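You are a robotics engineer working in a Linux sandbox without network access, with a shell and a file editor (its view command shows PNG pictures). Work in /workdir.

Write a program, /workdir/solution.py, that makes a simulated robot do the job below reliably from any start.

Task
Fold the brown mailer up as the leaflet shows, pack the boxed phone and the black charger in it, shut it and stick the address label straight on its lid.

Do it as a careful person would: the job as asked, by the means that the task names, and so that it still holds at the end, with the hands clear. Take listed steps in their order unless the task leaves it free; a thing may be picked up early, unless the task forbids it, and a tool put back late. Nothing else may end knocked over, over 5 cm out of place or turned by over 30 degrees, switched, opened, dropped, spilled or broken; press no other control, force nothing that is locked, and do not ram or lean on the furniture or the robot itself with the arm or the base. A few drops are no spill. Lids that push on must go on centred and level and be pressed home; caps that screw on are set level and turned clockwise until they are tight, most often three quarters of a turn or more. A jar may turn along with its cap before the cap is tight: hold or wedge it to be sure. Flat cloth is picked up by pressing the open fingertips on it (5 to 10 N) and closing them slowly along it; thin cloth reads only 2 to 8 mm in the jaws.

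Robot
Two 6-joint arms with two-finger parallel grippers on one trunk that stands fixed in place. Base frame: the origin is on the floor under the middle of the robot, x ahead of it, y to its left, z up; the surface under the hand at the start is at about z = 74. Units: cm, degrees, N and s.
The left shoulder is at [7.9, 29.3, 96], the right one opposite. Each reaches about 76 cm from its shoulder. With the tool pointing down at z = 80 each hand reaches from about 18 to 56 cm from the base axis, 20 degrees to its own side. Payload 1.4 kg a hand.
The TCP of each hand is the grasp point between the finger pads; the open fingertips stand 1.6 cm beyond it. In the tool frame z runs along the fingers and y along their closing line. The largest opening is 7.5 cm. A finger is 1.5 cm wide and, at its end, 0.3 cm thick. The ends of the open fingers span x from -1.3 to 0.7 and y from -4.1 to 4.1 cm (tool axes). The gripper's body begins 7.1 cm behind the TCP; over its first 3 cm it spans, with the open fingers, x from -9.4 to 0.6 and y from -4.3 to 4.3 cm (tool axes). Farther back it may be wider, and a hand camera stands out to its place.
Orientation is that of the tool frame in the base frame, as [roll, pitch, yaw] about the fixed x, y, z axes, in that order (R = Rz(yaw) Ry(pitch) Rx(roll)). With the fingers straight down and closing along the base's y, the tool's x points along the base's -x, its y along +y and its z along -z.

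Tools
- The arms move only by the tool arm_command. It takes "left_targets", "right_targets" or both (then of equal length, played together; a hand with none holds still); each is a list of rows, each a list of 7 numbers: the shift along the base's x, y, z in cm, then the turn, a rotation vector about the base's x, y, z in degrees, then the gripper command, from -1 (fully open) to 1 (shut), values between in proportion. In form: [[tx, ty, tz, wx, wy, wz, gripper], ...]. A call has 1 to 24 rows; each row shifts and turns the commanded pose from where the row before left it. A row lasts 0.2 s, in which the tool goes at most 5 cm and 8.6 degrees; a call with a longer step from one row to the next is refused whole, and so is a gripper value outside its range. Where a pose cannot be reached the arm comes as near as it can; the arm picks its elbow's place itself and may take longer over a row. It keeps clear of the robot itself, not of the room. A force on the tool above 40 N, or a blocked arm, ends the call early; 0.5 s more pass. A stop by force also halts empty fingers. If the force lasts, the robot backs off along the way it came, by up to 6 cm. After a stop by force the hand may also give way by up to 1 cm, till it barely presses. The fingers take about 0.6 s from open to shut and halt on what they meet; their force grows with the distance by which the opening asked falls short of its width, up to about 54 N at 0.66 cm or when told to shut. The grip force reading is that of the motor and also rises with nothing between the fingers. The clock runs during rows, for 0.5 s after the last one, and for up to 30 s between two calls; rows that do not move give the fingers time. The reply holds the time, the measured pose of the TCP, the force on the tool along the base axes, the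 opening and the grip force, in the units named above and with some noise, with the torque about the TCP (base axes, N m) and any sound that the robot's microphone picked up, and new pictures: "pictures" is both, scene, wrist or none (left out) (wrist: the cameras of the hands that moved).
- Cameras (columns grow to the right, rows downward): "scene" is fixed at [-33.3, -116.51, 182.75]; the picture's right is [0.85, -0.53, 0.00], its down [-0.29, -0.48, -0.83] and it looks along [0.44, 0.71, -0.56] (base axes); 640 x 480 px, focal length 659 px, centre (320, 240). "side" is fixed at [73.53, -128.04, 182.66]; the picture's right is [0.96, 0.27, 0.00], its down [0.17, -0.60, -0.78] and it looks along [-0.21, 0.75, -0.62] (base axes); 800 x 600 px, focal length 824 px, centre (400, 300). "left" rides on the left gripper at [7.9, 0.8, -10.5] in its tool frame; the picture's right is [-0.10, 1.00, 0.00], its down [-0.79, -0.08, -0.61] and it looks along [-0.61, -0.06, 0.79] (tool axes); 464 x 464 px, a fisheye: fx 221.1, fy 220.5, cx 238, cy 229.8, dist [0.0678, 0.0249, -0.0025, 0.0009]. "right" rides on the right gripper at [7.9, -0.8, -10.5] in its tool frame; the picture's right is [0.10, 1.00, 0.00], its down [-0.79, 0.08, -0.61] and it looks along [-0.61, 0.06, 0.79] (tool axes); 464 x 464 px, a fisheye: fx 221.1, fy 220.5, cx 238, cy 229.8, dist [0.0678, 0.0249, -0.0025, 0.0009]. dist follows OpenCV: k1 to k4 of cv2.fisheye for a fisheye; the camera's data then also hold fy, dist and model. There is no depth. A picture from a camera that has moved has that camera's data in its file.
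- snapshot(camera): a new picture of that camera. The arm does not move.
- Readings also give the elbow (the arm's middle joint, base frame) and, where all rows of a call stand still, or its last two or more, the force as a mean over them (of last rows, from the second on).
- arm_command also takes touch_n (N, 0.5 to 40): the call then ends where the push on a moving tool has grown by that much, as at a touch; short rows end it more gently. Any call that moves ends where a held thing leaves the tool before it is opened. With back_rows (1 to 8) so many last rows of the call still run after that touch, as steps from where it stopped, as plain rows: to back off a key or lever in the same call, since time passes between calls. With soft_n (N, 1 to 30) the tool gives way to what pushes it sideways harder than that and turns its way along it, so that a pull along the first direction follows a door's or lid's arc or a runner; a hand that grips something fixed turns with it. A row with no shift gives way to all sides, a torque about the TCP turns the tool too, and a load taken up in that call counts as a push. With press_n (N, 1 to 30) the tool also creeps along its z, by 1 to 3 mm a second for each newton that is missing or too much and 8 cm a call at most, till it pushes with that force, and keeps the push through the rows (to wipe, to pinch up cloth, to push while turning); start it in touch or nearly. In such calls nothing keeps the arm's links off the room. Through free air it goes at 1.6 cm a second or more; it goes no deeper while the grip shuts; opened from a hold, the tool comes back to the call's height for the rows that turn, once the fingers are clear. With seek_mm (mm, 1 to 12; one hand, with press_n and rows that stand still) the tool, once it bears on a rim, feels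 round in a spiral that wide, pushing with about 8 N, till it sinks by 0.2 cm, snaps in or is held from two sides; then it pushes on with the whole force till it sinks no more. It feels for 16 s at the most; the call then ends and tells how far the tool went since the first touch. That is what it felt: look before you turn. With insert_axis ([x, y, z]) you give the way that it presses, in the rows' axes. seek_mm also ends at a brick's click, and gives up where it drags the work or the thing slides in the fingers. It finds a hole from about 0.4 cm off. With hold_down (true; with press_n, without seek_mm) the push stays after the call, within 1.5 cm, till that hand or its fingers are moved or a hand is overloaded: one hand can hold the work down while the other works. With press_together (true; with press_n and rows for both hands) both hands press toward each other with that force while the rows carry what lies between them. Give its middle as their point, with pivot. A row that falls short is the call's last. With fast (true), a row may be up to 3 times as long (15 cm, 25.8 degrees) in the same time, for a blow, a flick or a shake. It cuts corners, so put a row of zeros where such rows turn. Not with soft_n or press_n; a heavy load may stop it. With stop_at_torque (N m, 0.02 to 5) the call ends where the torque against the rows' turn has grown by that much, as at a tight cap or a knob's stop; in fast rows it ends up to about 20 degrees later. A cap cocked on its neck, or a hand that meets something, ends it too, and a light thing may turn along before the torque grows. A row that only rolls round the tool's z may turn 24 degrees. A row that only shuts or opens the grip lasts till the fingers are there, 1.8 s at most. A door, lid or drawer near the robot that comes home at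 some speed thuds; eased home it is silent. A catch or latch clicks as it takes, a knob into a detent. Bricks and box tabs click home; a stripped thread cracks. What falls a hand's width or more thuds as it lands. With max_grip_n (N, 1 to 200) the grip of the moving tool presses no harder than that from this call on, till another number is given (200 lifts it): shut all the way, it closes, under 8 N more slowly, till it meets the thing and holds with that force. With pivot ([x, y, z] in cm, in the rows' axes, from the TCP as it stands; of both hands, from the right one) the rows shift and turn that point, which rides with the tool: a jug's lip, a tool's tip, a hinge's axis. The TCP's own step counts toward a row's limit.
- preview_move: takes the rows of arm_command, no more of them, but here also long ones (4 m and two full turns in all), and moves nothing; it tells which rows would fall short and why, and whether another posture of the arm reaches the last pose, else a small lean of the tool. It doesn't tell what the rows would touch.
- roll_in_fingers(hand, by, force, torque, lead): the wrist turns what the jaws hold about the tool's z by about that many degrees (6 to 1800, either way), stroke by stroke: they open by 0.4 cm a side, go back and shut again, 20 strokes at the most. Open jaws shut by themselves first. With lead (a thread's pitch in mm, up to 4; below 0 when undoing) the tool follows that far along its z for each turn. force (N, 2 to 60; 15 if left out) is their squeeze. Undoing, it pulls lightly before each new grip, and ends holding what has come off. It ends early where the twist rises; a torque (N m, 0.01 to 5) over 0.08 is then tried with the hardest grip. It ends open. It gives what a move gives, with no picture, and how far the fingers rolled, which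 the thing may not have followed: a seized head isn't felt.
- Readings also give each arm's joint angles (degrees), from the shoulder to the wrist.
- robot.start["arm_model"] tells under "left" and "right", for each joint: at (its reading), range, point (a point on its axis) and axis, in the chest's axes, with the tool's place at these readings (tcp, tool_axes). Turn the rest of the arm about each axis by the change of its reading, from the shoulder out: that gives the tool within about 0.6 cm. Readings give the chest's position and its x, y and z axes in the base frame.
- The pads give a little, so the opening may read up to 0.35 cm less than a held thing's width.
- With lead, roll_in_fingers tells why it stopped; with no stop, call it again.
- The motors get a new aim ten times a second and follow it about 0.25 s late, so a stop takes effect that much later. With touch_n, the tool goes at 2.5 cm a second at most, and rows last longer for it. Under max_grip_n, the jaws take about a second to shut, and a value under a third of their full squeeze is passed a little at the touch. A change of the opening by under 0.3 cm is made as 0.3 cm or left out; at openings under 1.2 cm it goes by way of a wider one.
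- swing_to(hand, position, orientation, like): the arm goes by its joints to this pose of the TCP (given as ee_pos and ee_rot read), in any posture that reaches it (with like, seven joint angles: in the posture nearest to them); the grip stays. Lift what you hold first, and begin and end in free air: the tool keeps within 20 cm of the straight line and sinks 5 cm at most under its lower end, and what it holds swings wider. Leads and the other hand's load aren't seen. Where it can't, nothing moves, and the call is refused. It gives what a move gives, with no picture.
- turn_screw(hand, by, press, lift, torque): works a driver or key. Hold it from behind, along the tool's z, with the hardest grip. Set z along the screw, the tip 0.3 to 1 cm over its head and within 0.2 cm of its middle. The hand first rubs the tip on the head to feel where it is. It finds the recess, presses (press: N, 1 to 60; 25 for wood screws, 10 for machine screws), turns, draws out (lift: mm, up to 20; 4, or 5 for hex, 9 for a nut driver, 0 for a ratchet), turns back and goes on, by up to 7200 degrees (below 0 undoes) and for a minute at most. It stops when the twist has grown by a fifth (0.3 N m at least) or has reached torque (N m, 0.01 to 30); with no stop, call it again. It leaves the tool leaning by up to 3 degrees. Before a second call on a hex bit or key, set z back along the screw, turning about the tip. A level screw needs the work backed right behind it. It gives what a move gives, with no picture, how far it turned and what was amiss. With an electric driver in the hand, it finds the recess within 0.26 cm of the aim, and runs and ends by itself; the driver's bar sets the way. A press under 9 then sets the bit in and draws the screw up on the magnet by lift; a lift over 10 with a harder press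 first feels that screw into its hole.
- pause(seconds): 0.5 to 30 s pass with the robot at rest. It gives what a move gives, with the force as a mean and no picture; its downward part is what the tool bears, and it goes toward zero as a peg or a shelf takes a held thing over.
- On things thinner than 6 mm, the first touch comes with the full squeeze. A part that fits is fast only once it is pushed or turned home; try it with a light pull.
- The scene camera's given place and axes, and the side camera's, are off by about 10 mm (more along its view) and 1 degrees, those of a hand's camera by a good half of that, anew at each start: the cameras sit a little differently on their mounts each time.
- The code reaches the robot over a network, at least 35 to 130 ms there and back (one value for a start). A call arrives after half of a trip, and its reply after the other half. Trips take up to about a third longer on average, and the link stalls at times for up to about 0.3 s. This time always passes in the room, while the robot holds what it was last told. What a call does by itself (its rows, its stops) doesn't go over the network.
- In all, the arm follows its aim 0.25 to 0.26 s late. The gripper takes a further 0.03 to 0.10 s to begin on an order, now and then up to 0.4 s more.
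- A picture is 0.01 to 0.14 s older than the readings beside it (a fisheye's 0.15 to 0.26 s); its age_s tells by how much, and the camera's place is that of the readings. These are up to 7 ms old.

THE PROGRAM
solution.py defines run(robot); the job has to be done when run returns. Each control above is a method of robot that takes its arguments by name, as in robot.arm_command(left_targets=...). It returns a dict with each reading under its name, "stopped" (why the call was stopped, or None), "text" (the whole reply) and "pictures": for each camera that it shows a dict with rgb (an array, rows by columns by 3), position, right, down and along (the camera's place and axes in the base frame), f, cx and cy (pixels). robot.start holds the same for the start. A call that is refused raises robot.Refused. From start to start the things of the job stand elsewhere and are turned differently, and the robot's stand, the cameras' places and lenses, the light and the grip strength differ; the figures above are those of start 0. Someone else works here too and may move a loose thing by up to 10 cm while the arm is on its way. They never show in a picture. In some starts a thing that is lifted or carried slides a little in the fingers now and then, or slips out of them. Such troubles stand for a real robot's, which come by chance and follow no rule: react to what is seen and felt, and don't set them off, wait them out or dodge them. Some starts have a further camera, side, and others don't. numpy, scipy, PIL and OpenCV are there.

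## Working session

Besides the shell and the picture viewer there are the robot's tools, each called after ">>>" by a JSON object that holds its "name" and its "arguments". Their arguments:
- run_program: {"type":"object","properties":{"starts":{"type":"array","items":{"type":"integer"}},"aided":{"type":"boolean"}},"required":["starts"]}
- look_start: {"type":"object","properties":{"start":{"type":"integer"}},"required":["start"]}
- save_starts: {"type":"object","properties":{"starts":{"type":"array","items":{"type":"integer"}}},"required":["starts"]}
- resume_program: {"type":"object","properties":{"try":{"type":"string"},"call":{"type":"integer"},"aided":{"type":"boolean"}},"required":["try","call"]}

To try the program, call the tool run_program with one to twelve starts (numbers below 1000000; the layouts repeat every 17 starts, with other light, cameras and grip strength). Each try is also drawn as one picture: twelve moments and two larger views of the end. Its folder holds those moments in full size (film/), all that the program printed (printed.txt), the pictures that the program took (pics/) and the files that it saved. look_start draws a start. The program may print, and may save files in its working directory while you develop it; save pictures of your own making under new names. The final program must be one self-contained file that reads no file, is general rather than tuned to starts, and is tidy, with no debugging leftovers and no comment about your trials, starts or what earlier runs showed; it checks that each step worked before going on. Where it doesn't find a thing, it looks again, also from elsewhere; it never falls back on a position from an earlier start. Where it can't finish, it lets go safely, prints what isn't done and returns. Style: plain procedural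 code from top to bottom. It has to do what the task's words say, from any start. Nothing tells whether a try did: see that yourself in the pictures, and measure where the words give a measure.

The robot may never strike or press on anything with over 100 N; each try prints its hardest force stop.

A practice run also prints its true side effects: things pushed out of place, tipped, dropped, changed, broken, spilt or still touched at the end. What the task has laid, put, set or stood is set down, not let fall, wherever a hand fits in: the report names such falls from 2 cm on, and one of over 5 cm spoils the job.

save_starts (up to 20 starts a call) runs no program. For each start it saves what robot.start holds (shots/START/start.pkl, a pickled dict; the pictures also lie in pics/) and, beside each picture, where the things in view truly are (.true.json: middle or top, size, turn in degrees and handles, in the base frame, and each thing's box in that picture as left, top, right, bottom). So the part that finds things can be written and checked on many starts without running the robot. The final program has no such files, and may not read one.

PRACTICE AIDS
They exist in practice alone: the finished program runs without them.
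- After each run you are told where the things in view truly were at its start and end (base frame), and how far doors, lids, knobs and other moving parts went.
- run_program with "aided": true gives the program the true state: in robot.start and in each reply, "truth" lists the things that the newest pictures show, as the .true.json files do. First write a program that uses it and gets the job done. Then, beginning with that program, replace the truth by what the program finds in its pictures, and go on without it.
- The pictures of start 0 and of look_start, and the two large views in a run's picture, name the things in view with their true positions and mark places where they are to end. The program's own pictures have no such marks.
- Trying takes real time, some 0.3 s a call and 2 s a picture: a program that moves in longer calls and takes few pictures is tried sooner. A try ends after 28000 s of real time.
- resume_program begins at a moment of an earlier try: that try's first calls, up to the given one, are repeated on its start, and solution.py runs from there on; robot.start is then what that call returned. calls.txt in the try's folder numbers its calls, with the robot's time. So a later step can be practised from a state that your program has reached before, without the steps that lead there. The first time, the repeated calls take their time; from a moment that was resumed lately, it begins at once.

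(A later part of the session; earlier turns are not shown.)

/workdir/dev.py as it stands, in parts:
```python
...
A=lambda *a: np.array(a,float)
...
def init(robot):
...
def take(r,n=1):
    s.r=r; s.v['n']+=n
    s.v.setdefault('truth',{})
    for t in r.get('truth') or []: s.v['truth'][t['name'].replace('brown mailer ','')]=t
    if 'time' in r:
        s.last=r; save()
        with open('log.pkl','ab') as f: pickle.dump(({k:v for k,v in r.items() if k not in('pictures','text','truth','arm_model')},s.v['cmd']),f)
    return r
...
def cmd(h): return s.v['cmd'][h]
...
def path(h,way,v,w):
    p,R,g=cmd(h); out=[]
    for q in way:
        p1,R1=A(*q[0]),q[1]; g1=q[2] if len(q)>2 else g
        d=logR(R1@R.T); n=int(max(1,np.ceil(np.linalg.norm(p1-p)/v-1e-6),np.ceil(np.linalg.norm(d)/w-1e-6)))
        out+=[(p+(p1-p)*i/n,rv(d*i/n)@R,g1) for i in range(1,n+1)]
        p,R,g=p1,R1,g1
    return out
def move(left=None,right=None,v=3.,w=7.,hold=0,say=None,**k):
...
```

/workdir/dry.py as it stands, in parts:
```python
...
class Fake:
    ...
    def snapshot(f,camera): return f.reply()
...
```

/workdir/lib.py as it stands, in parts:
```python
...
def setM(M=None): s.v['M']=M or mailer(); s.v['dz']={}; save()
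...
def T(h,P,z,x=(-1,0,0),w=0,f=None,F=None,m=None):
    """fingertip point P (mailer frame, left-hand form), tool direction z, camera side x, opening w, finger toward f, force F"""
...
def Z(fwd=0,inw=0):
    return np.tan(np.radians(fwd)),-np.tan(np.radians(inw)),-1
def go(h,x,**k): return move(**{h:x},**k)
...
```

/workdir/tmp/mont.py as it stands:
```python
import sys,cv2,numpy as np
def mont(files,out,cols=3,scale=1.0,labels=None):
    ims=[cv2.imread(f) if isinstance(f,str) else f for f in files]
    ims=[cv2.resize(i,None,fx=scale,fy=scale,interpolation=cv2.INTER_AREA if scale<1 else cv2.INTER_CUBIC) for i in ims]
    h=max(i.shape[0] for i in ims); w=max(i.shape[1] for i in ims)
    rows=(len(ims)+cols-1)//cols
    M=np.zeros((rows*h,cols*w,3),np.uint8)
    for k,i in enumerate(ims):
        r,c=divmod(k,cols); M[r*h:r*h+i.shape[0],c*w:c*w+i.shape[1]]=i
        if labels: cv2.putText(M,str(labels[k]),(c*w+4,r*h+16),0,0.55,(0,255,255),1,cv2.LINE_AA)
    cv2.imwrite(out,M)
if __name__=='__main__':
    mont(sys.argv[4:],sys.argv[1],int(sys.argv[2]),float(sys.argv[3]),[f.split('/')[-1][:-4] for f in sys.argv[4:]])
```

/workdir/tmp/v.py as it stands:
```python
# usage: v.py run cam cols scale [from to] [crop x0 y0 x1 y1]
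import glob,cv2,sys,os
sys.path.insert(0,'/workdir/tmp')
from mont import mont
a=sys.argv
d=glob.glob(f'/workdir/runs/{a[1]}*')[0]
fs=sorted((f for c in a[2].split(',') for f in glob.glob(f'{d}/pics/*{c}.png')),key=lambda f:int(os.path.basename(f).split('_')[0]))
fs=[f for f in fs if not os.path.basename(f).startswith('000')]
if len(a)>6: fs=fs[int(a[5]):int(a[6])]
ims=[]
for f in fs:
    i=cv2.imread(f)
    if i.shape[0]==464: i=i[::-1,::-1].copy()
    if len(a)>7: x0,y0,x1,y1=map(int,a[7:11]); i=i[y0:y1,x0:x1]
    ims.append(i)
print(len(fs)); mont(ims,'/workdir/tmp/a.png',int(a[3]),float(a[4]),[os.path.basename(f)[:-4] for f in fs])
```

View /workdir/tmp/a.png

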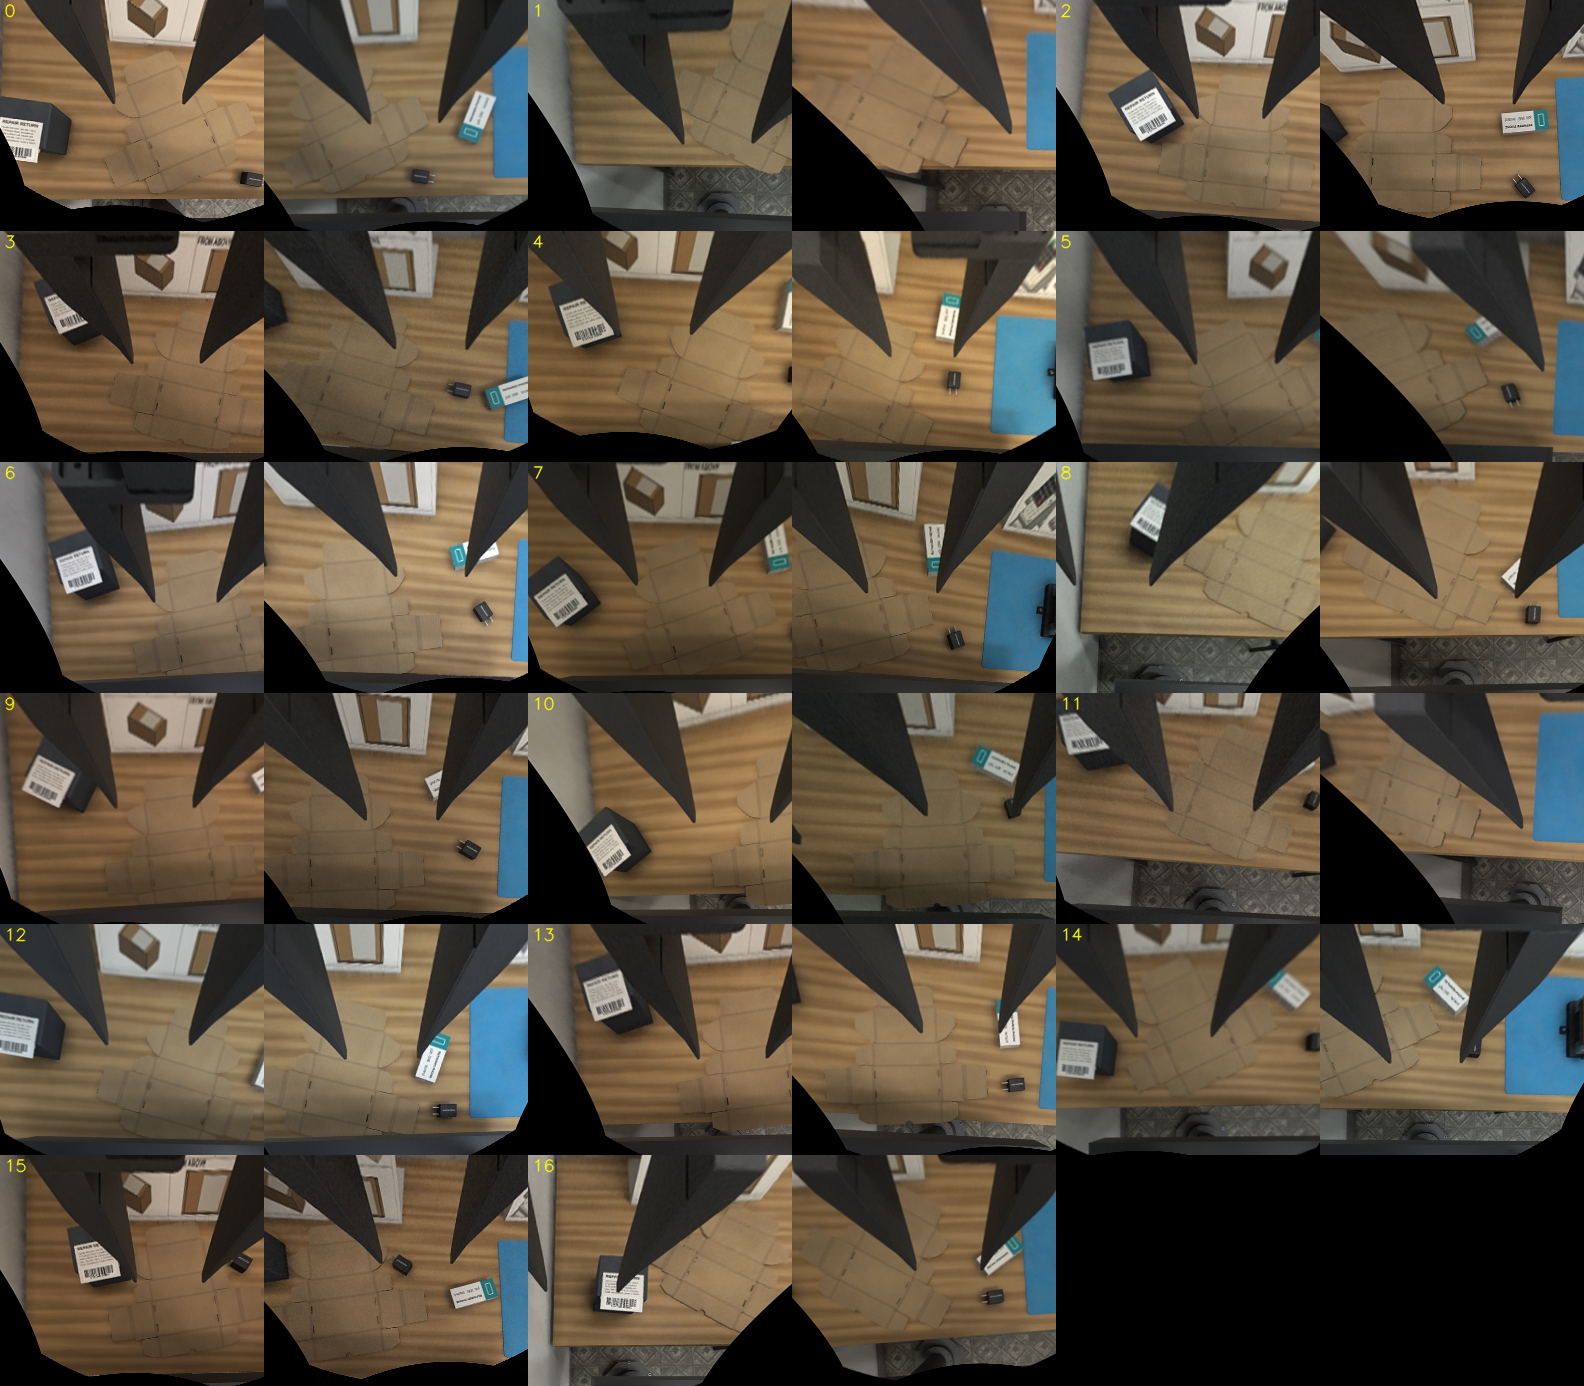

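```bash
cd /workdir; cat > solution.py <<'E'
import sys; sys.path.insert(0,'/workdir')
from steps import *
def run(robot):
    init(robot); setM((A(0,0,0),np.eye(3))); rec=[]
    def shot(c):
        r=take(robot.snapshot(camera=c)); rec.append(({k:v for k,v in r.items() if k not in('pictures','text')},c,r['pictures'][c],{h:tuple(cmd(h)) for h in H}))
    def both(*a,**k): move(**{h:T(h,*a,**k) for h in H},v=5,w=8.5,hold=2)
    both((34,17,97),Z(8,6),w=7.5); shot('left'); shot('right')
    both((34,17,97),Z(8,6),w=0); move(**{h:tuple(cmd(h)) for h in H},hold=2); shot('left'); shot('right')
    both((42,31,98),Z(22,0)); shot('left'); shot('right'); shot('scene')
    for h in H:
        for P,z,x in (((44,12,88),Z(15,10),FR),((46,10,86),Z(35,0),FR),((30,10,86),Z(-10,15),FR),((35,14,86),Z(0,0),(-.5,-.8,0)),((33,15,88),Z(0,20),(-.6,.8,0)),((38,6,85),Z(20,28),O),((36,14,87),Z(10,50),O),((28,6,84),Z(15,28),O)):
            go(h,T(h,P,z,x),v=5,w=8.5,hold=2); shot(h)
        go(h,T(h,(36,31,94),Z(12,0)),v=5,w=8.5,hold=2); shot(h)
    pickle.dump((rec,robot.start['arm_model']),open('rec.pkl','wb'))
E
for n in 1 4 8 11 14 16; do python dry.py $n; done
```

```text
dry ok
dry ok
dry ok
dry ok
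dry ok
dry ok
```

>>> {"name": "run_program", "arguments": {"starts": [18,21,25,28,31,33], "aided": true}}

```text
start 18: the program ran to its end; ended at 52 s after 47 calls; force stops 0; side effects: none; picture: runs/080_start18/film.png
truly, at the start (base frame, cm): brown mailer middle [42.8, -1.6, 74.1], turned -113.0 degrees; boxed phone middle [70.6, -26.2, 74.8], turned -13.0 degrees; brown mailer inside top [43.2, -1.8, 74.3], turned -113.0 degrees; black charger middle [51.1, -29.2, 75.0], turned -120.0 degrees; address label middle [57.8, 30.5, 81.5], turned -52.0 degrees; brown mailer left front ear middle [39.7, 12.7, 74.1], turned to -0.0 degrees (shut 90.0, open 0.0); brown mailer front wall middle [34.9, 1.8, 74.1], turned to 0.0 degrees (shut 90.0, open 0.0); brown mailer right inner wall middle [34.9, -20.2, 74.1], turned to 0.0 degrees (shut 90.0, open 0.0); brown mailer right wall top middle [36.2, -17.0, 74.1], turned to 0.0 degrees (shut 90.0, open 0.0); brown mailer right outer wall middle [37.7, -13.7, 74.1], turned to -0.0 degrees (shut 90.0, open 0.0); brown mailer left outer wall middle [48.0, 10.4, 74.1], turned to -0.0 degrees (shut 90.0, open 0.0); brown mailer left wall top middle [49.4, 13.7, 74.1], turned to 0.0 degrees (shut 90.0, open 0.0); brown mailer right front ear middle [30.3, -9.2, 74.1], turned to -0.0 degrees (shut 90.0, open 0.0); brown mailer right back ear middle [46.0, -15.9, 74.1], turned to 0.0 degrees (shut 90.0, open 0.0); brown mailer left inner wall middle [50.8, 16.9, 74.1], turned to 0.0 degrees (shut 90.0, open 0.0); brown mailer left back ear middle [55.4, 5.9, 74.1], turned to 0.0 degrees (shut 90.0, open 0.0)
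truly, at the end (base frame, cm): brown mailer middle [42.8, -1.6, 74.1], turned -113.0 degrees; boxed phone middle [70.6, -26.2, 74.8], turned -13.0 degrees; brown mailer inside top [43.2, -1.8, 74.3], turned -113.0 degrees; black charger middle [51.1, -29.2, 75.0], turned -120.0 degrees; address label middle [57.8, 30.5, 81.5], turned -52.0 degrees; brown mailer right inner wall middle [34.9, -20.2, 74.1], turned to 0.0 degrees (shut 90.0, open 0.0); brown mailer right wall top middle [36.2, -17.0, 74.1], turned to 0.0 degrees (shut 90.0, open 0.0); brown mailer right outer wall middle [37.7, -13.7, 74.1], turned to -0.0 degrees (shut 90.0, open 0.0); brown mailer left front ear middle [39.7, 12.7, 74.1], turned to -0.0 degrees (shut 90.0, open 0.0); brown mailer right back ear middle [46.0, -15.9, 74.1], turned to 0.0 degrees (shut 90.0, open 0.0); brown mailer left inner wall middle [50.8, 16.9, 74.1], turned to 0.0 degrees (shut 90.0, open 0.0); brown mailer left wall top middle [49.4, 13.7, 74.1], turned to 0.0 degrees (shut 90.0, open 0.0); label feeder middle [60.7, 32.7, 77.7], turned -52.0 degrees; brown mailer right lid wing middle [54.2, -18.6, 74.1], turned to 0.0 degrees (shut 90.0, open 0.0); brown mailer right front ear middle [30.3, -9.2, 74.1], turned to -0.0 degrees (shut 90.0, open 0.0); brown mailer left outer wall middle [48.0, 10.4, 74.1], turned to -0.0 degrees (shut 90.0, open 0.0)
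truly, parts that move: brown mailer left front ear turns from 90 (shut) to 0 (open) degrees: -0 at the start, -0 to -0 on the way, -0 at the end; brown mailer front wall turns from 90 (shut) to 0 (open) degrees: 0 at the start, 0 to 0 on the way, 0 at the end; brown mailer right inner wall turns from 90 (shut) to 0 (open) degrees: 0 at the start, 0 to 0 on the way, 0 at the end; brown mailer right wall top turns from 90 (shut) to 0 (open) degrees: 0 at the start, 0 to 0 on the way, 0 at the end; brown mailer right outer wall turns from 90 (shut) to 0 (open) degrees: -0 at the start, -0 to -0 on the way, -0 at the end; brown mailer left outer wall turns from 90 (shut) to 0 (open) degrees: -0 at the start, -0 to -0 on the way, -0 at the end; brown mailer left wall top turns from 90 (shut) to 0 (open) degrees: 0 at the start, 0 to 0 on the way, 0 at the end; brown mailer right front ear turns from 90 (shut) to 0 (open) degrees: -0 at the start, -0 to -0 on the way, -0 at the end

start 21: the program ran to its end; ended at 52 s after 47 calls; force stops 0; side effects: none; picture: runs/080_start21/film.png
truly, at the start (base frame, cm): brown mailer middle [25.9, 9.7, 74.1], turned -110.0 degrees; boxed phone middle [54.1, -16.9, 74.8], turned 173.0 degrees; brown mailer inside top [26.3, 9.6, 74.3], turned -110.0 degrees; black charger middle [34.3, -19.4, 75.0], turned 178.0 degrees; address label middle [46.2, 37.6, 81.5], turned -73.0 degrees; brown mailer left outer wall middle [30.3, 22.1, 74.1], turned to -0.0 degrees (shut 90.0, open 0.0); brown mailer left wall top middle [31.5, 25.4, 74.1], turned to 0.0 degrees (shut 90.0, open 0.0); key mat middle [36.9, -54.5, 78.7], turned -90.0 degrees; brown mailer left front ear middle [21.9, 23.8, 74.1], turned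 to -0.0 degrees (shut 90.0, open 0.0); brown mailer left back ear middle [37.9, 18.0, 74.1], turned to 0.0 degrees (shut 90.0, open 0.0); inner frame middle [39.7, -54.5, 78.1], turned -90.0 degrees; brown mailer left inner wall middle [32.7, 28.8, 74.1], turned to 0.0 degrees (shut 90.0, open 0.0); brown mailer front wall middle [17.8, 12.6, 74.1], turned to 0.0 degrees (shut 90.0, open 0.0); front cover middle [39.8, -54.5, 78.2], turned -90.0 degrees; brown mailer back wall middle [34.1, 6.8, 74.1], turned to -0.0 degrees (shut 90.0, open 0.0); phone body middle [39.8, -54.5, 77.4], turned -90.0 degrees
truly, at the end (base frame, cm): brown mailer middle [25.9, 9.7, 74.1], turned -110.0 degrees; boxed phone middle [54.1, -16.9, 74.8], turned 173.0 degrees; brown mailer inside top [26.3, 9.6, 74.3], turned -110.0 degrees; black charger middle [34.3, -19.4, 75.0], turned 178.0 degrees; address label middle [46.2, 37.6, 81.5], turned -73.0 degrees; brown mailer left inner wall middle [32.7, 28.8, 74.1], turned to 0.0 degrees (shut 90.0, open 0.0); brown mailer left wall top middle [31.5, 25.4, 74.1], turned to 0.0 degrees (shut 90.0, open 0.0); brown mailer left outer wall middle [30.3, 22.1, 74.1], turned to -0.0 degrees (shut 90.0, open 0.0); label feeder middle [49.7, 38.7, 77.7], turned -73.0 degrees; brown mailer left back ear middle [37.9, 18.0, 74.1], turned to 0.0 degrees (shut 90.0, open 0.0); brown mailer left front ear middle [21.9, 23.8, 74.1], turned to -0.0 degrees (shut 90.0, open 0.0); brown mailer left lid wing middle [45.8, 14.4, 74.1], turned to 0.0 degrees (shut 90.0, open 0.0); key mat middle [36.9, -54.5, 78.7], turned -90.0 degrees; inner frame middle [39.7, -54.5, 78.1], turned -90.0 degrees; front cover middle [39.8, -54.5, 78.2], turned -90.0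 degrees; phone body middle [39.8, -54.5, 77.4], turned -90.0 degrees
truly, parts that move: brown mailer left outer wall turns from 90 (shut) to 0 (open) degrees: -0 at the start, -0 to -0 on the way, -0 at the end; brown mailer left wall top turns from 90 (shut) to 0 (open) degrees: 0 at the start, 0 to 0 on the way, 0 at the end; brown mailer left front ear turns from 90 (shut) to 0 (open) degrees: -0 at the start, -0 to -0 on the way, -0 at the end; brown mailer left back ear turns from 90 (shut) to 0 (open) degrees: 0 at the start, 0 to 0 on the way, 0 at the end; brown mailer left inner wall turns from 90 (shut) to 0 (open) degrees: 0 at the start, 0 to 0 on the way, 0 at the end; brown mailer front wall turns from 90 (shut) to 0 (open) degrees: 0 at the start, 0 to 0 on the way, 0 at the end; brown mailer back wall turns from 90 (shut) to 0 (open) degrees: -0 at the start, -0 to -0 on the way, -0 at the end; brown mailer right lid wing turns from 90 (shut) to 0 (open) degrees: 0 at the start, 0 to 0 on the way, 0 at the end

start 25: the program ran to its end; ended at 50 s after 47 calls; force stops 0; side effects: none; picture: runs/080_start25/film.png
truly, at the start (base frame, cm): brown mailer middle [47.0, -0.7, 74.1], turned -114.0 degrees; boxed phone middle [48.9, -31.3, 74.8], turned 134.0 degrees; brown mailer inside top [47.4, -0.9, 74.3], turned -114.0 degrees; black charger middle [36.2, -33.8, 75.0], turned -5.0 degrees; address label middle [57.0, 34.0, 81.5], turned -124.0 degrees; brown mailer front wall middle [39.1, 2.8, 74.1], turned to 0.0 degrees (shut 90.0, open 0.0); brown mailer left front ear middle [44.1, 13.6, 74.1], turned to -0.0 degrees (shut 90.0, open 0.0); brown mailer right front ear middle [34.3, -8.0, 74.1], turned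 to -0.0 degrees (shut 90.0, open 0.0); brown mailer right inner wall middle [38.6, -19.1, 74.1], turned to 0.0 degrees (shut 90.0, open 0.0); brown mailer right wall top middle [40.1, -15.9, 74.1], turned to 0.0 degrees (shut 90.0, open 0.0); brown mailer right outer wall middle [41.6, -12.7, 74.1], turned to -0.0 degrees (shut 90.0, open 0.0); brown mailer left outer wall middle [52.4, 11.2, 74.1], turned to -0.0 degrees (shut 90.0, open 0.0); brown mailer left wall top middle [53.9, 14.5, 74.1], turned to 0.0 degrees (shut 90.0, open 0.0); brown mailer right back ear middle [49.8, -15.1, 74.1], turned to 0.0 degrees (shut 90.0, open 0.0); brown mailer back wall middle [54.9, -4.3, 74.1], turned to -0.0 degrees (shut 90.0, open 0.0); brown mailer left inner wall middle [55.3, 17.7, 74.1], turned to 0.0 degrees (shut 90.0, open 0.0)
truly, at the end (base frame, cm): brown mailer middle [47.0, -0.7, 74.1], turned -114.0 degrees; boxed phone middle [48.9, -31.3, 74.8], turned 134.0 degrees; brown mailer inside top [47.4, -0.9, 74.3], turned -114.0 degrees; black charger middle [36.2, -33.8, 75.0], turned -5.0 degrees; address label middle [57.0, 34.0, 81.5], turned -124.0 degrees; brown mailer right inner wall middle [38.6, -19.1, 74.1], turned to 0.0 degrees (shut 90.0, open 0.0); brown mailer right wall top middle [40.1, -15.9, 74.1], turned to 0.0 degrees (shut 90.0, open 0.0); brown mailer right outer wall middle [41.6, -12.7, 74.1], turned to -0.0 degrees (shut 90.0, open 0.0); brown mailer left front ear middle [44.1, 13.6, 74.1], turned to -0.0 degrees (shut 90.0, open 0.0); brown mailer right back ear middle [49.8, -15.1, 74.1], turned to 0.0 degrees (shut 90.0, open 0.0); label feeder middle [60.1, 32.0, 77.7], turned -124.0 degrees; brown mailer right front ear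 middle [34.3, -8.0, 74.1], turned to -0.0 degrees (shut 90.0, open 0.0); brown mailer left inner wall middle [55.3, 17.7, 74.1], turned to 0.0 degrees (shut 90.0, open 0.0); brown mailer left wall top middle [53.9, 14.5, 74.1], turned to 0.0 degrees (shut 90.0, open 0.0); brown mailer left outer wall middle [52.4, 11.2, 74.1], turned to -0.0 degrees (shut 90.0, open 0.0); brown mailer right lid wing middle [58.0, -17.9, 74.1], turned to 0.0 degrees (shut 90.0, open 0.0)
truly, parts that move: brown mailer front wall turns from 90 (shut) to 0 (open) degrees: 0 at the start, 0 to 0 on the way, 0 at the end; brown mailer left front ear turns from 90 (shut) to 0 (open) degrees: -0 at the start, -0 to -0 on the way, -0 at the end; brown mailer right front ear turns from 90 (shut) to 0 (open) degrees: -0 at the start, -0 to -0 on the way, -0 at the end; brown mailer right inner wall turns from 90 (shut) to 0 (open) degrees: 0 at the start, 0 to 0 on the way, 0 at the end; brown mailer right wall top turns from 90 (shut) to 0 (open) degrees: 0 at the start, 0 to 0 on the way, 0 at the end; brown mailer right outer wall turns from 90 (shut) to 0 (open) degrees: -0 at the start, -0 to -0 on the way, -0 at the end; brown mailer left outer wall turns from 90 (shut) to 0 (open) degrees: -0 at the start, -0 to -0 on the way, -0 at the end; brown mailer left wall top turns from 90 (shut) to 0 (open) degrees: 0 at the start, 0 to 0 on the way, 0 at the end

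start 28: the program ran to its end; ended at 53 s after 47 calls; force stops 0; side effects: none; picture: runs/080_start28/film.png
truly, at the start (base frame, cm): brown mailer middle [45.9, 8.8, 74.1], turned -107.0 degrees; boxed phone middle [67.7, -13.9, 74.8], turned -147.0 degrees; brown mailer inside top [46.3, 8.7, 74.3], turned -107.0 degrees; black charger middle [52.8, -20.3, 75.0], turned -20.0 degrees; address label middle [57.2, 43.9, 81.5], turned -72.0 degrees; brown mailer left front ear middle [41.2, 22.7, 74.1], turned to -0.0 degrees (shut 90.0, open 0.0); brown mailer front wall middle [37.7, 11.3, 74.1], turned to 0.0 degrees (shut 90.0, open 0.0); brown mailer left outer wall middle [49.7, 21.4, 74.1], turned to -0.0 degrees (shut 90.0, open 0.0); brown mailer left wall top middle [50.8, 24.8, 74.1], turned to 0.0 degrees (shut 90.0, open 0.0); brown mailer left inner wall middle [51.8, 28.2, 74.1], turned to 0.0 degrees (shut 90.0, open 0.0); brown mailer right front ear middle [34.3, -0.1, 74.1], turned to -0.0 degrees (shut 90.0, open 0.0); key mat middle [51.9, -54.5, 78.7], turned -90.0 degrees; brown mailer left back ear middle [57.5, 17.7, 74.1], turned to 0.0 degrees (shut 90.0, open 0.0); front cover middle [54.8, -54.5, 78.2], turned -90.0 degrees; phone body middle [54.8, -54.5, 77.4], turned -90.0 degrees; brown mailer back wall middle [54.2, 6.3, 74.1], turned to -0.0 degrees (shut 90.0, open 0.0)
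truly, at the end (base frame, cm): brown mailer middle [45.9, 8.8, 74.1], turned -107.0 degrees; boxed phone middle [67.7, -13.9, 74.8], turned -147.0 degrees; brown mailer inside top [46.3, 8.7, 74.3], turned -107.0 degrees; black charger middle [52.8, -20.3, 75.0], turned -20.0 degrees; address label middle [57.2, 43.9, 81.5], turned -72.0 degrees; brown mailer left front ear middle [41.2, 22.7, 74.1], turned to -0.0 degrees (shut 90.0, open 0.0); brown mailer left wall top middle [50.8, 24.8, 74.1], turned to 0.0 degrees (shut 90.0, open 0.0); brown mailer left inner wall middle [51.8, 28.2, 74.1], turned to 0.0 degrees (shut 90.0, open 0.0); brown mailer left outer wall middle [49.7, 21.4, 74.1], turned to -0.0 degrees (shut 90.0, open 0.0); brown mailer front wall middle [37.7, 11.3, 74.1], turned to 0.0 degrees (shut 90.0, open 0.0); brown mailer right inner wall middle [40.1, -10.5, 74.1], turned to 0.0 degrees (shut 90.0, open 0.0); brown mailer right wall top middle [41.1, -7.1, 74.1], turned to 0.0 degrees (shut 90.0, open 0.0); key mat middle [51.9, -54.5, 78.7], turned -90.0 degrees; brown mailer left back ear middle [57.5, 17.7, 74.1], turned to 0.0 degrees (shut 90.0, open 0.0); inner frame middle [54.8, -54.5, 78.1], turned -90.0 degrees; label feeder middle [60.7, 45.1, 77.7], turned -72.0 degrees
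truly, parts that move: brown mailer left front ear turns from 90 (shut) to 0 (open) degrees: -0 at the start, -0 to -0 on the way, -0 at the end; brown mailer front wall turns from 90 (shut) to 0 (open) degrees: 0 at the start, 0 to 0 on the way, 0 at the end; brown mailer left outer wall turns from 90 (shut) to 0 (open) degrees: -0 at the start, -0 to -0 on the way, -0 at the end; brown mailer left wall top turns from 90 (shut) to 0 (open) degrees: 0 at the start, 0 to 0 on the way, 0 at the end; brown mailer left inner wall turns from 90 (shut) to 0 (open) degrees: 0 at the start, 0 to 0 on the way, 0 at the end; brown mailer right front ear turns from 90 (shut) to 0 (open) degrees: -0 at the start, -0 to -0 on the way, -0 at the end; brown mailer left back ear turns from 90 (shut) to 0 (open) degrees: 0 at the start, 0 to 0 on the way, 0 at the end; brown mailer back wall turns from 90 (shut) to 0 (open) degrees: -0 at the start, -0 to -0 on the way, -0 at the end

start 31: the program ran to its end; ended at 51 s after 47 calls; force stops 0; side effects: none; picture: runs/080_start31/film.png
truly, at the start (base frame, cm): brown mailer middle [43.2, 16.4, 74.1], turned -66.0 degrees; boxed phone middle [59.5, -8.5, 74.8], turned -133.0 degrees; brown mailer inside top [43.6, 16.6, 74.3], turned -66.0 degrees; black charger middle [43.8, -17.0, 75.0], turned -5.0 degrees; address label middle [36.5, 49.3, 81.5], turned -97.0 degrees; brown mailer left front ear middle [30.6, 23.7, 74.1], turned to -0.0 degrees (shut 90.0, open 0.0); brown mailer left wall top middle [36.4, 31.6, 74.1], turned to 0.0 degrees (shut 90.0, open 0.0); brown mailer left outer wall middle [37.8, 28.3, 74.1], turned to -0.0 degrees (shut 90.0, open 0.0); brown mailer left inner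 wall middle [34.9, 34.8, 74.1], turned to 0.0 degrees (shut 90.0, open 0.0); brown mailer front wall middle [35.4, 12.9, 74.1], turned to 0.0 degrees (shut 90.0, open 0.0); brown mailer right front ear middle [40.3, 2.1, 74.1], turned to -0.0 degrees (shut 90.0, open 0.0); brown mailer left back ear middle [46.1, 30.7, 74.1], turned to 0.0 degrees (shut 90.0, open 0.0); label feeder middle [40.1, 48.8, 77.7], turned -97.0 degrees; brown mailer back wall middle [51.1, 20.0, 74.1], turned to -0.0 degrees (shut 90.0, open 0.0); brown mailer right outer wall middle [48.6, 4.5, 74.1], turned to -0.0 degrees (shut 90.0, open 0.0); brown mailer right wall top middle [50.1, 1.2, 74.1], turned to 0.0 degrees (shut 90.0, open 0.0)
truly, at the end (base frame, cm): brown mailer middle [43.2, 16.4, 74.1], turned -66.0 degrees; boxed phone middle [59.5, -8.5, 74.8], turned -133.0 degrees; brown mailer inside top [43.6, 16.6, 74.3], turned -66.0 degrees; black charger middle [43.8, -17.0, 75.0], turned -5.0 degrees; address label middle [36.5, 49.3, 81.5], turned -97.0 degrees; brown mailer left wall top middle [36.4, 31.6, 74.1], turned to 0.0 degrees (shut 90.0, open 0.0); brown mailer left outer wall middle [37.8, 28.3, 74.1], turned to -0.0 degrees (shut 90.0, open 0.0); brown mailer left inner wall middle [34.9, 34.8, 74.1], turned to 0.0 degrees (shut 90.0, open 0.0); brown mailer left front ear middle [30.6, 23.7, 74.1], turned to -0.0 degrees (shut 90.0, open 0.0); brown mailer left back ear middle [46.1, 30.7, 74.1], turned to 0.0 degrees (shut 90.0, open 0.0); label feeder middle [40.1, 48.8, 77.7], turned -97.0 degrees; key mat middle [46.9, -49.5, 78.7], turned -90.0 degrees; brown mailer front wall middle [35.4, 12.9, 74.1], turned to 0.0 degrees (shut 90.0, open 0.0);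 brown mailer left lid wing middle [54.3, 33.6, 74.1], turned to 0.0 degrees (shut 90.0, open 0.0); inner frame middle [49.8, -49.5, 78.1], turned -90.0 degrees; brown mailer back wall middle [51.1, 20.0, 74.1], turned to -0.0 degrees (shut 90.0, open 0.0)
truly, parts that move: brown mailer left front ear turns from 90 (shut) to 0 (open) degrees: -0 at the start, -0 to -0 on the way, -0 at the end; brown mailer left wall top turns from 90 (shut) to 0 (open) degrees: 0 at the start, 0 to 0 on the way, 0 at the end; brown mailer left outer wall turns from 90 (shut) to 0 (open) degrees: -0 at the start, -0 to -0 on the way, -0 at the end; brown mailer left inner wall turns from 90 (shut) to 0 (open) degrees: 0 at the start, 0 to 0 on the way, 0 at the end; brown mailer front wall turns from 90 (shut) to 0 (open) degrees: 0 at the start, 0 to 0 on the way, 0 at the end; brown mailer right front ear turns from 90 (shut) to 0 (open) degrees: -0 at the start, -0 to -0 on the way, -0 at the end; brown mailer left back ear turns from 90 (shut) to 0 (open) degrees: 0 at the start, 0 to 0 on the way, 0 at the end; brown mailer back wall turns from 90 (shut) to 0 (open) degrees: -0 at the start, -0 to -0 on the way, -0 at the end

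start 33: the program ran to its end; ended at 50 s after 47 calls; force stops 0; side effects: none; picture: runs/080_start33/film.png
truly, at the start (base frame, cm): brown mailer middle [44.3, 3.3, 74.1], turned -122.0 degrees; boxed phone middle [48.5, -34.2, 74.8], turned 123.0 degrees; brown mailer inside top [44.7, 3.1, 74.3], turned -122.0 degrees; black charger middle [35.8, -31.0, 75.0], turned 94.0 degrees; address label middle [36.1, 35.8, 81.5], turned -96.0 degrees; brown mailer right inner wall middle [33.5, -13.7, 74.1], turned to 0.0 degrees (shut 90.0, open 0.0); brown mailer right wall top middle [35.4, -10.8, 74.1], turned to 0.0 degrees (shut 90.0, open 0.0); brown mailer right outer wall middle [37.3, -7.7, 74.1], turned to -0.0 degrees (shut 90.0, open 0.0); brown mailer right front ear middle [30.8, -2.1, 74.1], turned to -0.0 degrees (shut 90.0, open 0.0); label feeder middle [39.8, 35.5, 77.7], turned -96.0 degrees; brown mailer right back ear middle [45.2, -11.3, 74.1], turned to 0.0 degrees (shut 90.0, open 0.0); brown mailer right lid wing middle [52.9, -15.2, 74.1], turned to 0.0 degrees (shut 90.0, open 0.0); brown mailer front wall middle [37.0, 8.0, 74.1], turned to 0.0 degrees (shut 90.0, open 0.0); brown mailer back wall middle [51.6, -1.3, 74.1], turned to -0.0 degrees (shut 90.0, open 0.0); brown mailer lid middle [58.8, -5.8, 74.1], turned to -0.0 degrees (shut 90.0, open 0.0); brown mailer left front ear middle [43.5, 17.9, 74.1], turned to -0.0 degrees (shut 90.0, open 0.0)
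truly, at the end (base frame, cm): brown mailer middle [44.3, 3.3, 74.1], turned -122.0 degrees; boxed phone middle [48.5, -34.2, 74.8], turned 123.0 degrees; brown mailer inside top [44.7, 3.1, 74.3], turned -122.0 degrees; black charger middle [35.8, -31.0, 75.0], turned 94.0 degrees; address label middle [36.1, 35.8, 81.5], turned -96.0 degrees; label feeder middle [39.8, 35.5, 77.7], turned -96.0 degrees; brown mailer left front ear middle [43.5, 17.9, 74.1], turned to -0.0 degrees (shut 90.0, open 0.0); brown mailer right inner wall middle [33.5, -13.7, 74.1], turned to 0.0 degrees (shut 90.0, open 0.0); brown mailer right wall top middle [35.4, -10.8, 74.1], turned to 0.0 degrees (shut 90.0, open 0.0); brown mailer right back ear middle [45.2, -11.3, 74.1], turned to 0.0 degrees (shut 90.0, open 0.0); brown mailer left inner wall middle [55.1, 20.4, 74.1], turned to 0.0 degrees (shut 90.0, open 0.0); brown mailer left wall top middle [53.3, 17.4, 74.1], turned to 0.0 degrees (shut 90.0, open 0.0); brown mailer right outer wall middle [37.3, -7.7, 74.1], turned to -0.0 degrees (shut 90.0, open 0.0); brown mailer right lid wing middle [52.9, -15.2, 74.1], turned to 0.0 degrees (shut 90.0, open 0.0); brown mailer left outer wall middle [51.3, 14.4, 74.1], turned to -0.0 degrees (shut 90.0, open 0.0); brown mailer front wall middle [37.0, 8.0, 74.1], turned to 0.0 degrees (shut 90.0, open 0.0)
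truly, parts that move: brown mailer right inner wall turns from 90 (shut) to 0 (open) degrees: 0 at the start, 0 to 0 on the way, 0 at the end; brown mailer right wall top turns from 90 (shut) to 0 (open) degrees: 0 at the start, 0 to 0 on the way, 0 at the end; brown mailer right outer wall turns from 90 (shut) to 0 (open) degrees: -0 at the start, -0 to -0 on the way, -0 at the end; brown mailer right front ear turns from 90 (shut) to 0 (open) degrees: -0 at the start, -0 to -0 on the way, -0 at the end; brown mailer right back ear turns from 90 (shut) to 0 (open) degrees: 0 at the start, 0 to 0 on the way, 0 at the end; brown mailer right lid wing turns from 90 (shut) to 0 (open) degrees: 0 at the start, 0 to 0 on the way, 0 at the end; brown mailer front wall turns from 90 (shut) to 0 (open) degrees: 0 at the start, 0 to 0 on the way, 0 at the end; brown mailer back wall turns from 90 (shut) to 0 (open) degrees: -0 at the start, -0 to -0 on the way, -0 at the end
```

```bash
cd /workdir; python tmp/v.py 080_start28 left,right 6 0.58
```

```text
24
```

View /workdir/tmp/a.png

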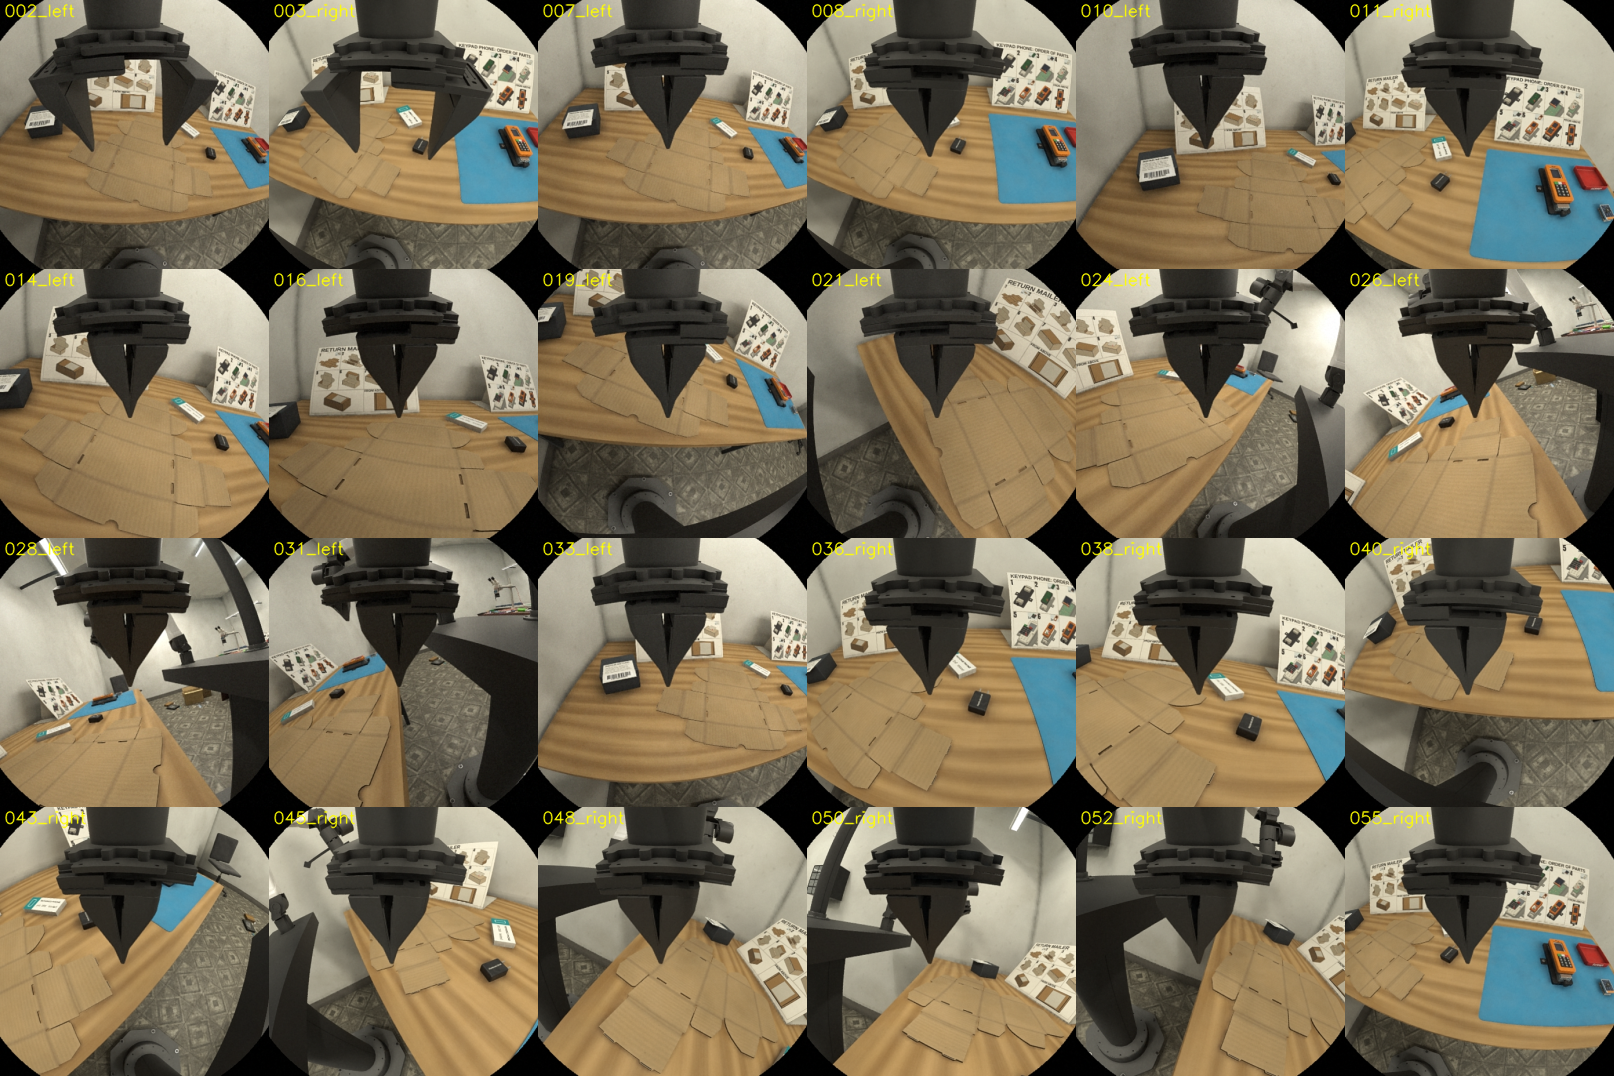

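```bash
cd /workdir; cat > tmp/d.py <<'E'
import sys,pickle,glob; sys.path.insert(0,'/workdir'); sys.path.insert(0,'/workdir/tmp')
from lib import *
from mont import mont
def load(n):
    rec,model=pickle.load(open(glob.glob(f'/workdir/runs/080_start{n}/rec.pkl')[0],'rb'))
    for r,c,p,cm in rec:
        for k in p:
            if isinstance(p[k],list): p[k]=np.array(p[k])
    return rec,model
E
cat > tmp/o2.py <<'E'
from d import *
ims=[]
for n in (18,21,25,28,31,33):
    rec,_=load(n)
    for i in (2,3):
        p=rec[i][2]; im=p['rgb'][::-1,::-1][150:440,20:440]; L=np.log(cv2.GaussianBlur(im.astype(np.float32),(0,0),1.2)+4)
        c=L[...,0]-L[...,2]; m=np.median(c[100:200,150:300])
        ims+=[im[...,::-1].copy(),cv2.applyColorMap(np.clip((c-m)*400+128,0,255).astype(np.uint8),cv2.COLORMAP_TURBO)]
print({k:v for k,v in p.items() if k!='rgb'})
mont(ims,'tmp/a.png',4,.9,['']*24)
E
python tmp/o2.py
```

```text
{'position': array([ 24.43, -18.82, 107.62]), 'right': array([-0.1 ,  0.99,  0.08]), 'down': array([0.7 , 0.01, 0.71]), 'along': array([ 0.7 ,  0.12, -0.7 ]), 'f': 221.1, 'cx': 238.0, 'cy': 229.8, 'fy': 220.5, 'dist': array([ 0.07,  0.02, -0.  ,  0.  ]), 'model': 'fisheye', 'age_s': 0.175}
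```

View /workdir/tmp/a.png

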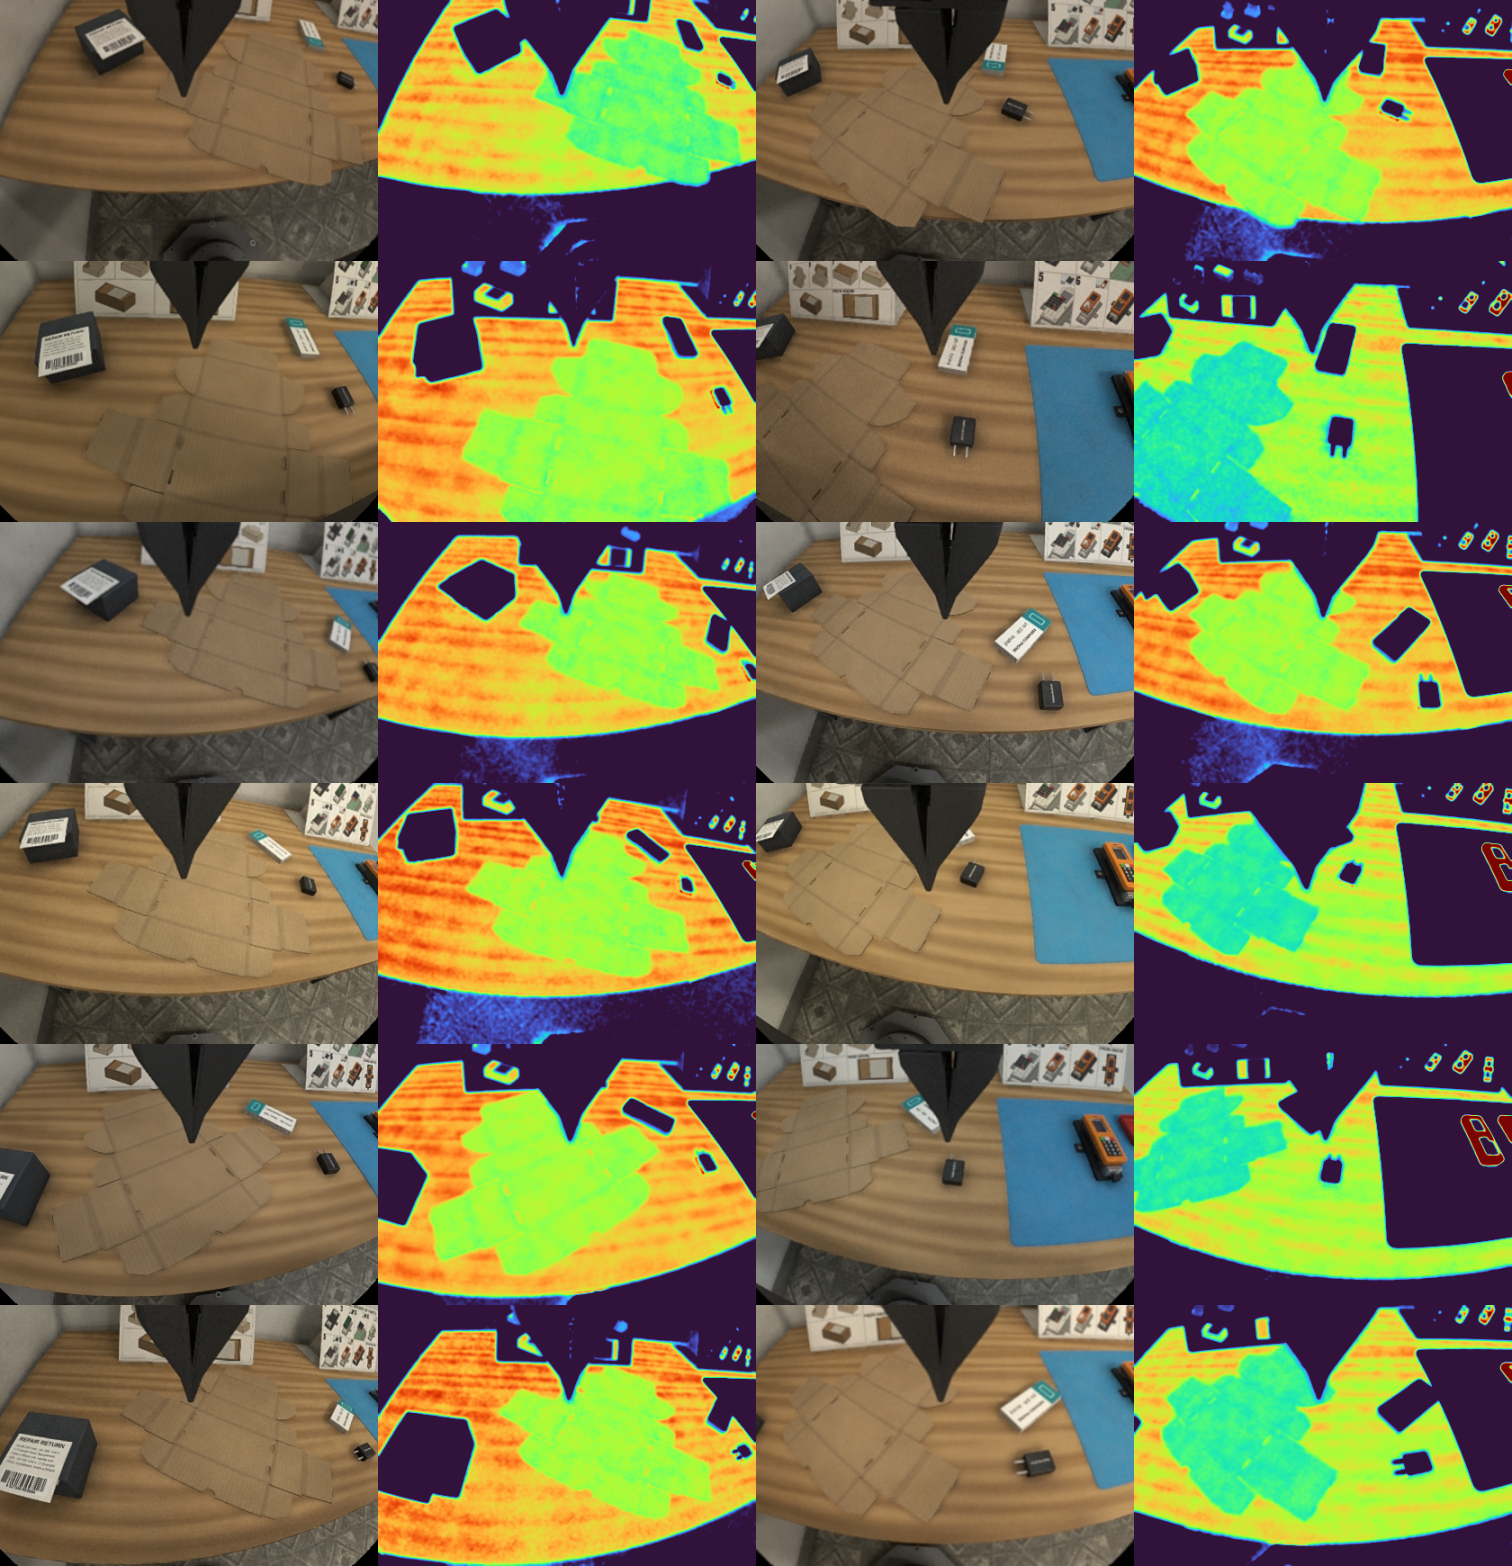

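```bash
cd /workdir; for d in runs/0[3-7]*; do echo -n "$(basename $d | cut -c1-3):$(ls $d/pics 2>/dev/null| grep -E '(left|right).png' | grep -v ^000 | wc -l) "; done; cat > tmp/o3.py <<'E'
from d import *
ims=[]
fs=[f for f in sorted(glob.glob('/workdir/runs/0[3-7]*/pics/*.png')) if f.endswith(('left.png','right.png')) and '/000_' not in f]
print(len(fs))
for f in fs[::len(fs)//12][:12]:
        im=cv2.imread(f)[::-1,::-1,::-1][100:440,20:440]; L=np.log(cv2.GaussianBlur(im.astype(np.float32),(0,0),1.2)+4)
        c=L[...,0]-L[...,2]; m=np.median(c[c>.4])
        ims+=[im[...,::-1].copy(),cv2.applyColorMap(np.clip((c-m)*400+128,0,255).astype(np.uint8),cv2.COLORMAP_TURBO)]
mont(ims,'tmp/a.png',6,.62,['']*24)
E
python tmp/o3.py
```

```text
030:0 031:0 032:0 033:0 034:0 035:0 036:0 037:0 038:3 039:0 040:0 041:0 042:0 043:0 044:0 045:0 046:0 047:4 048:0 049:2 050:0 051:0 052:0 053:4 054:4 055:0 056:0 057:0 058:1 059:5 060:0 061:0 062:0 063:0 064:5 065:4 066:4 067:1 068:11 069:2 070:13 071:6 072:5 073:1 074:0 075:0 076:4 077:13 078:7 079:10 109
```

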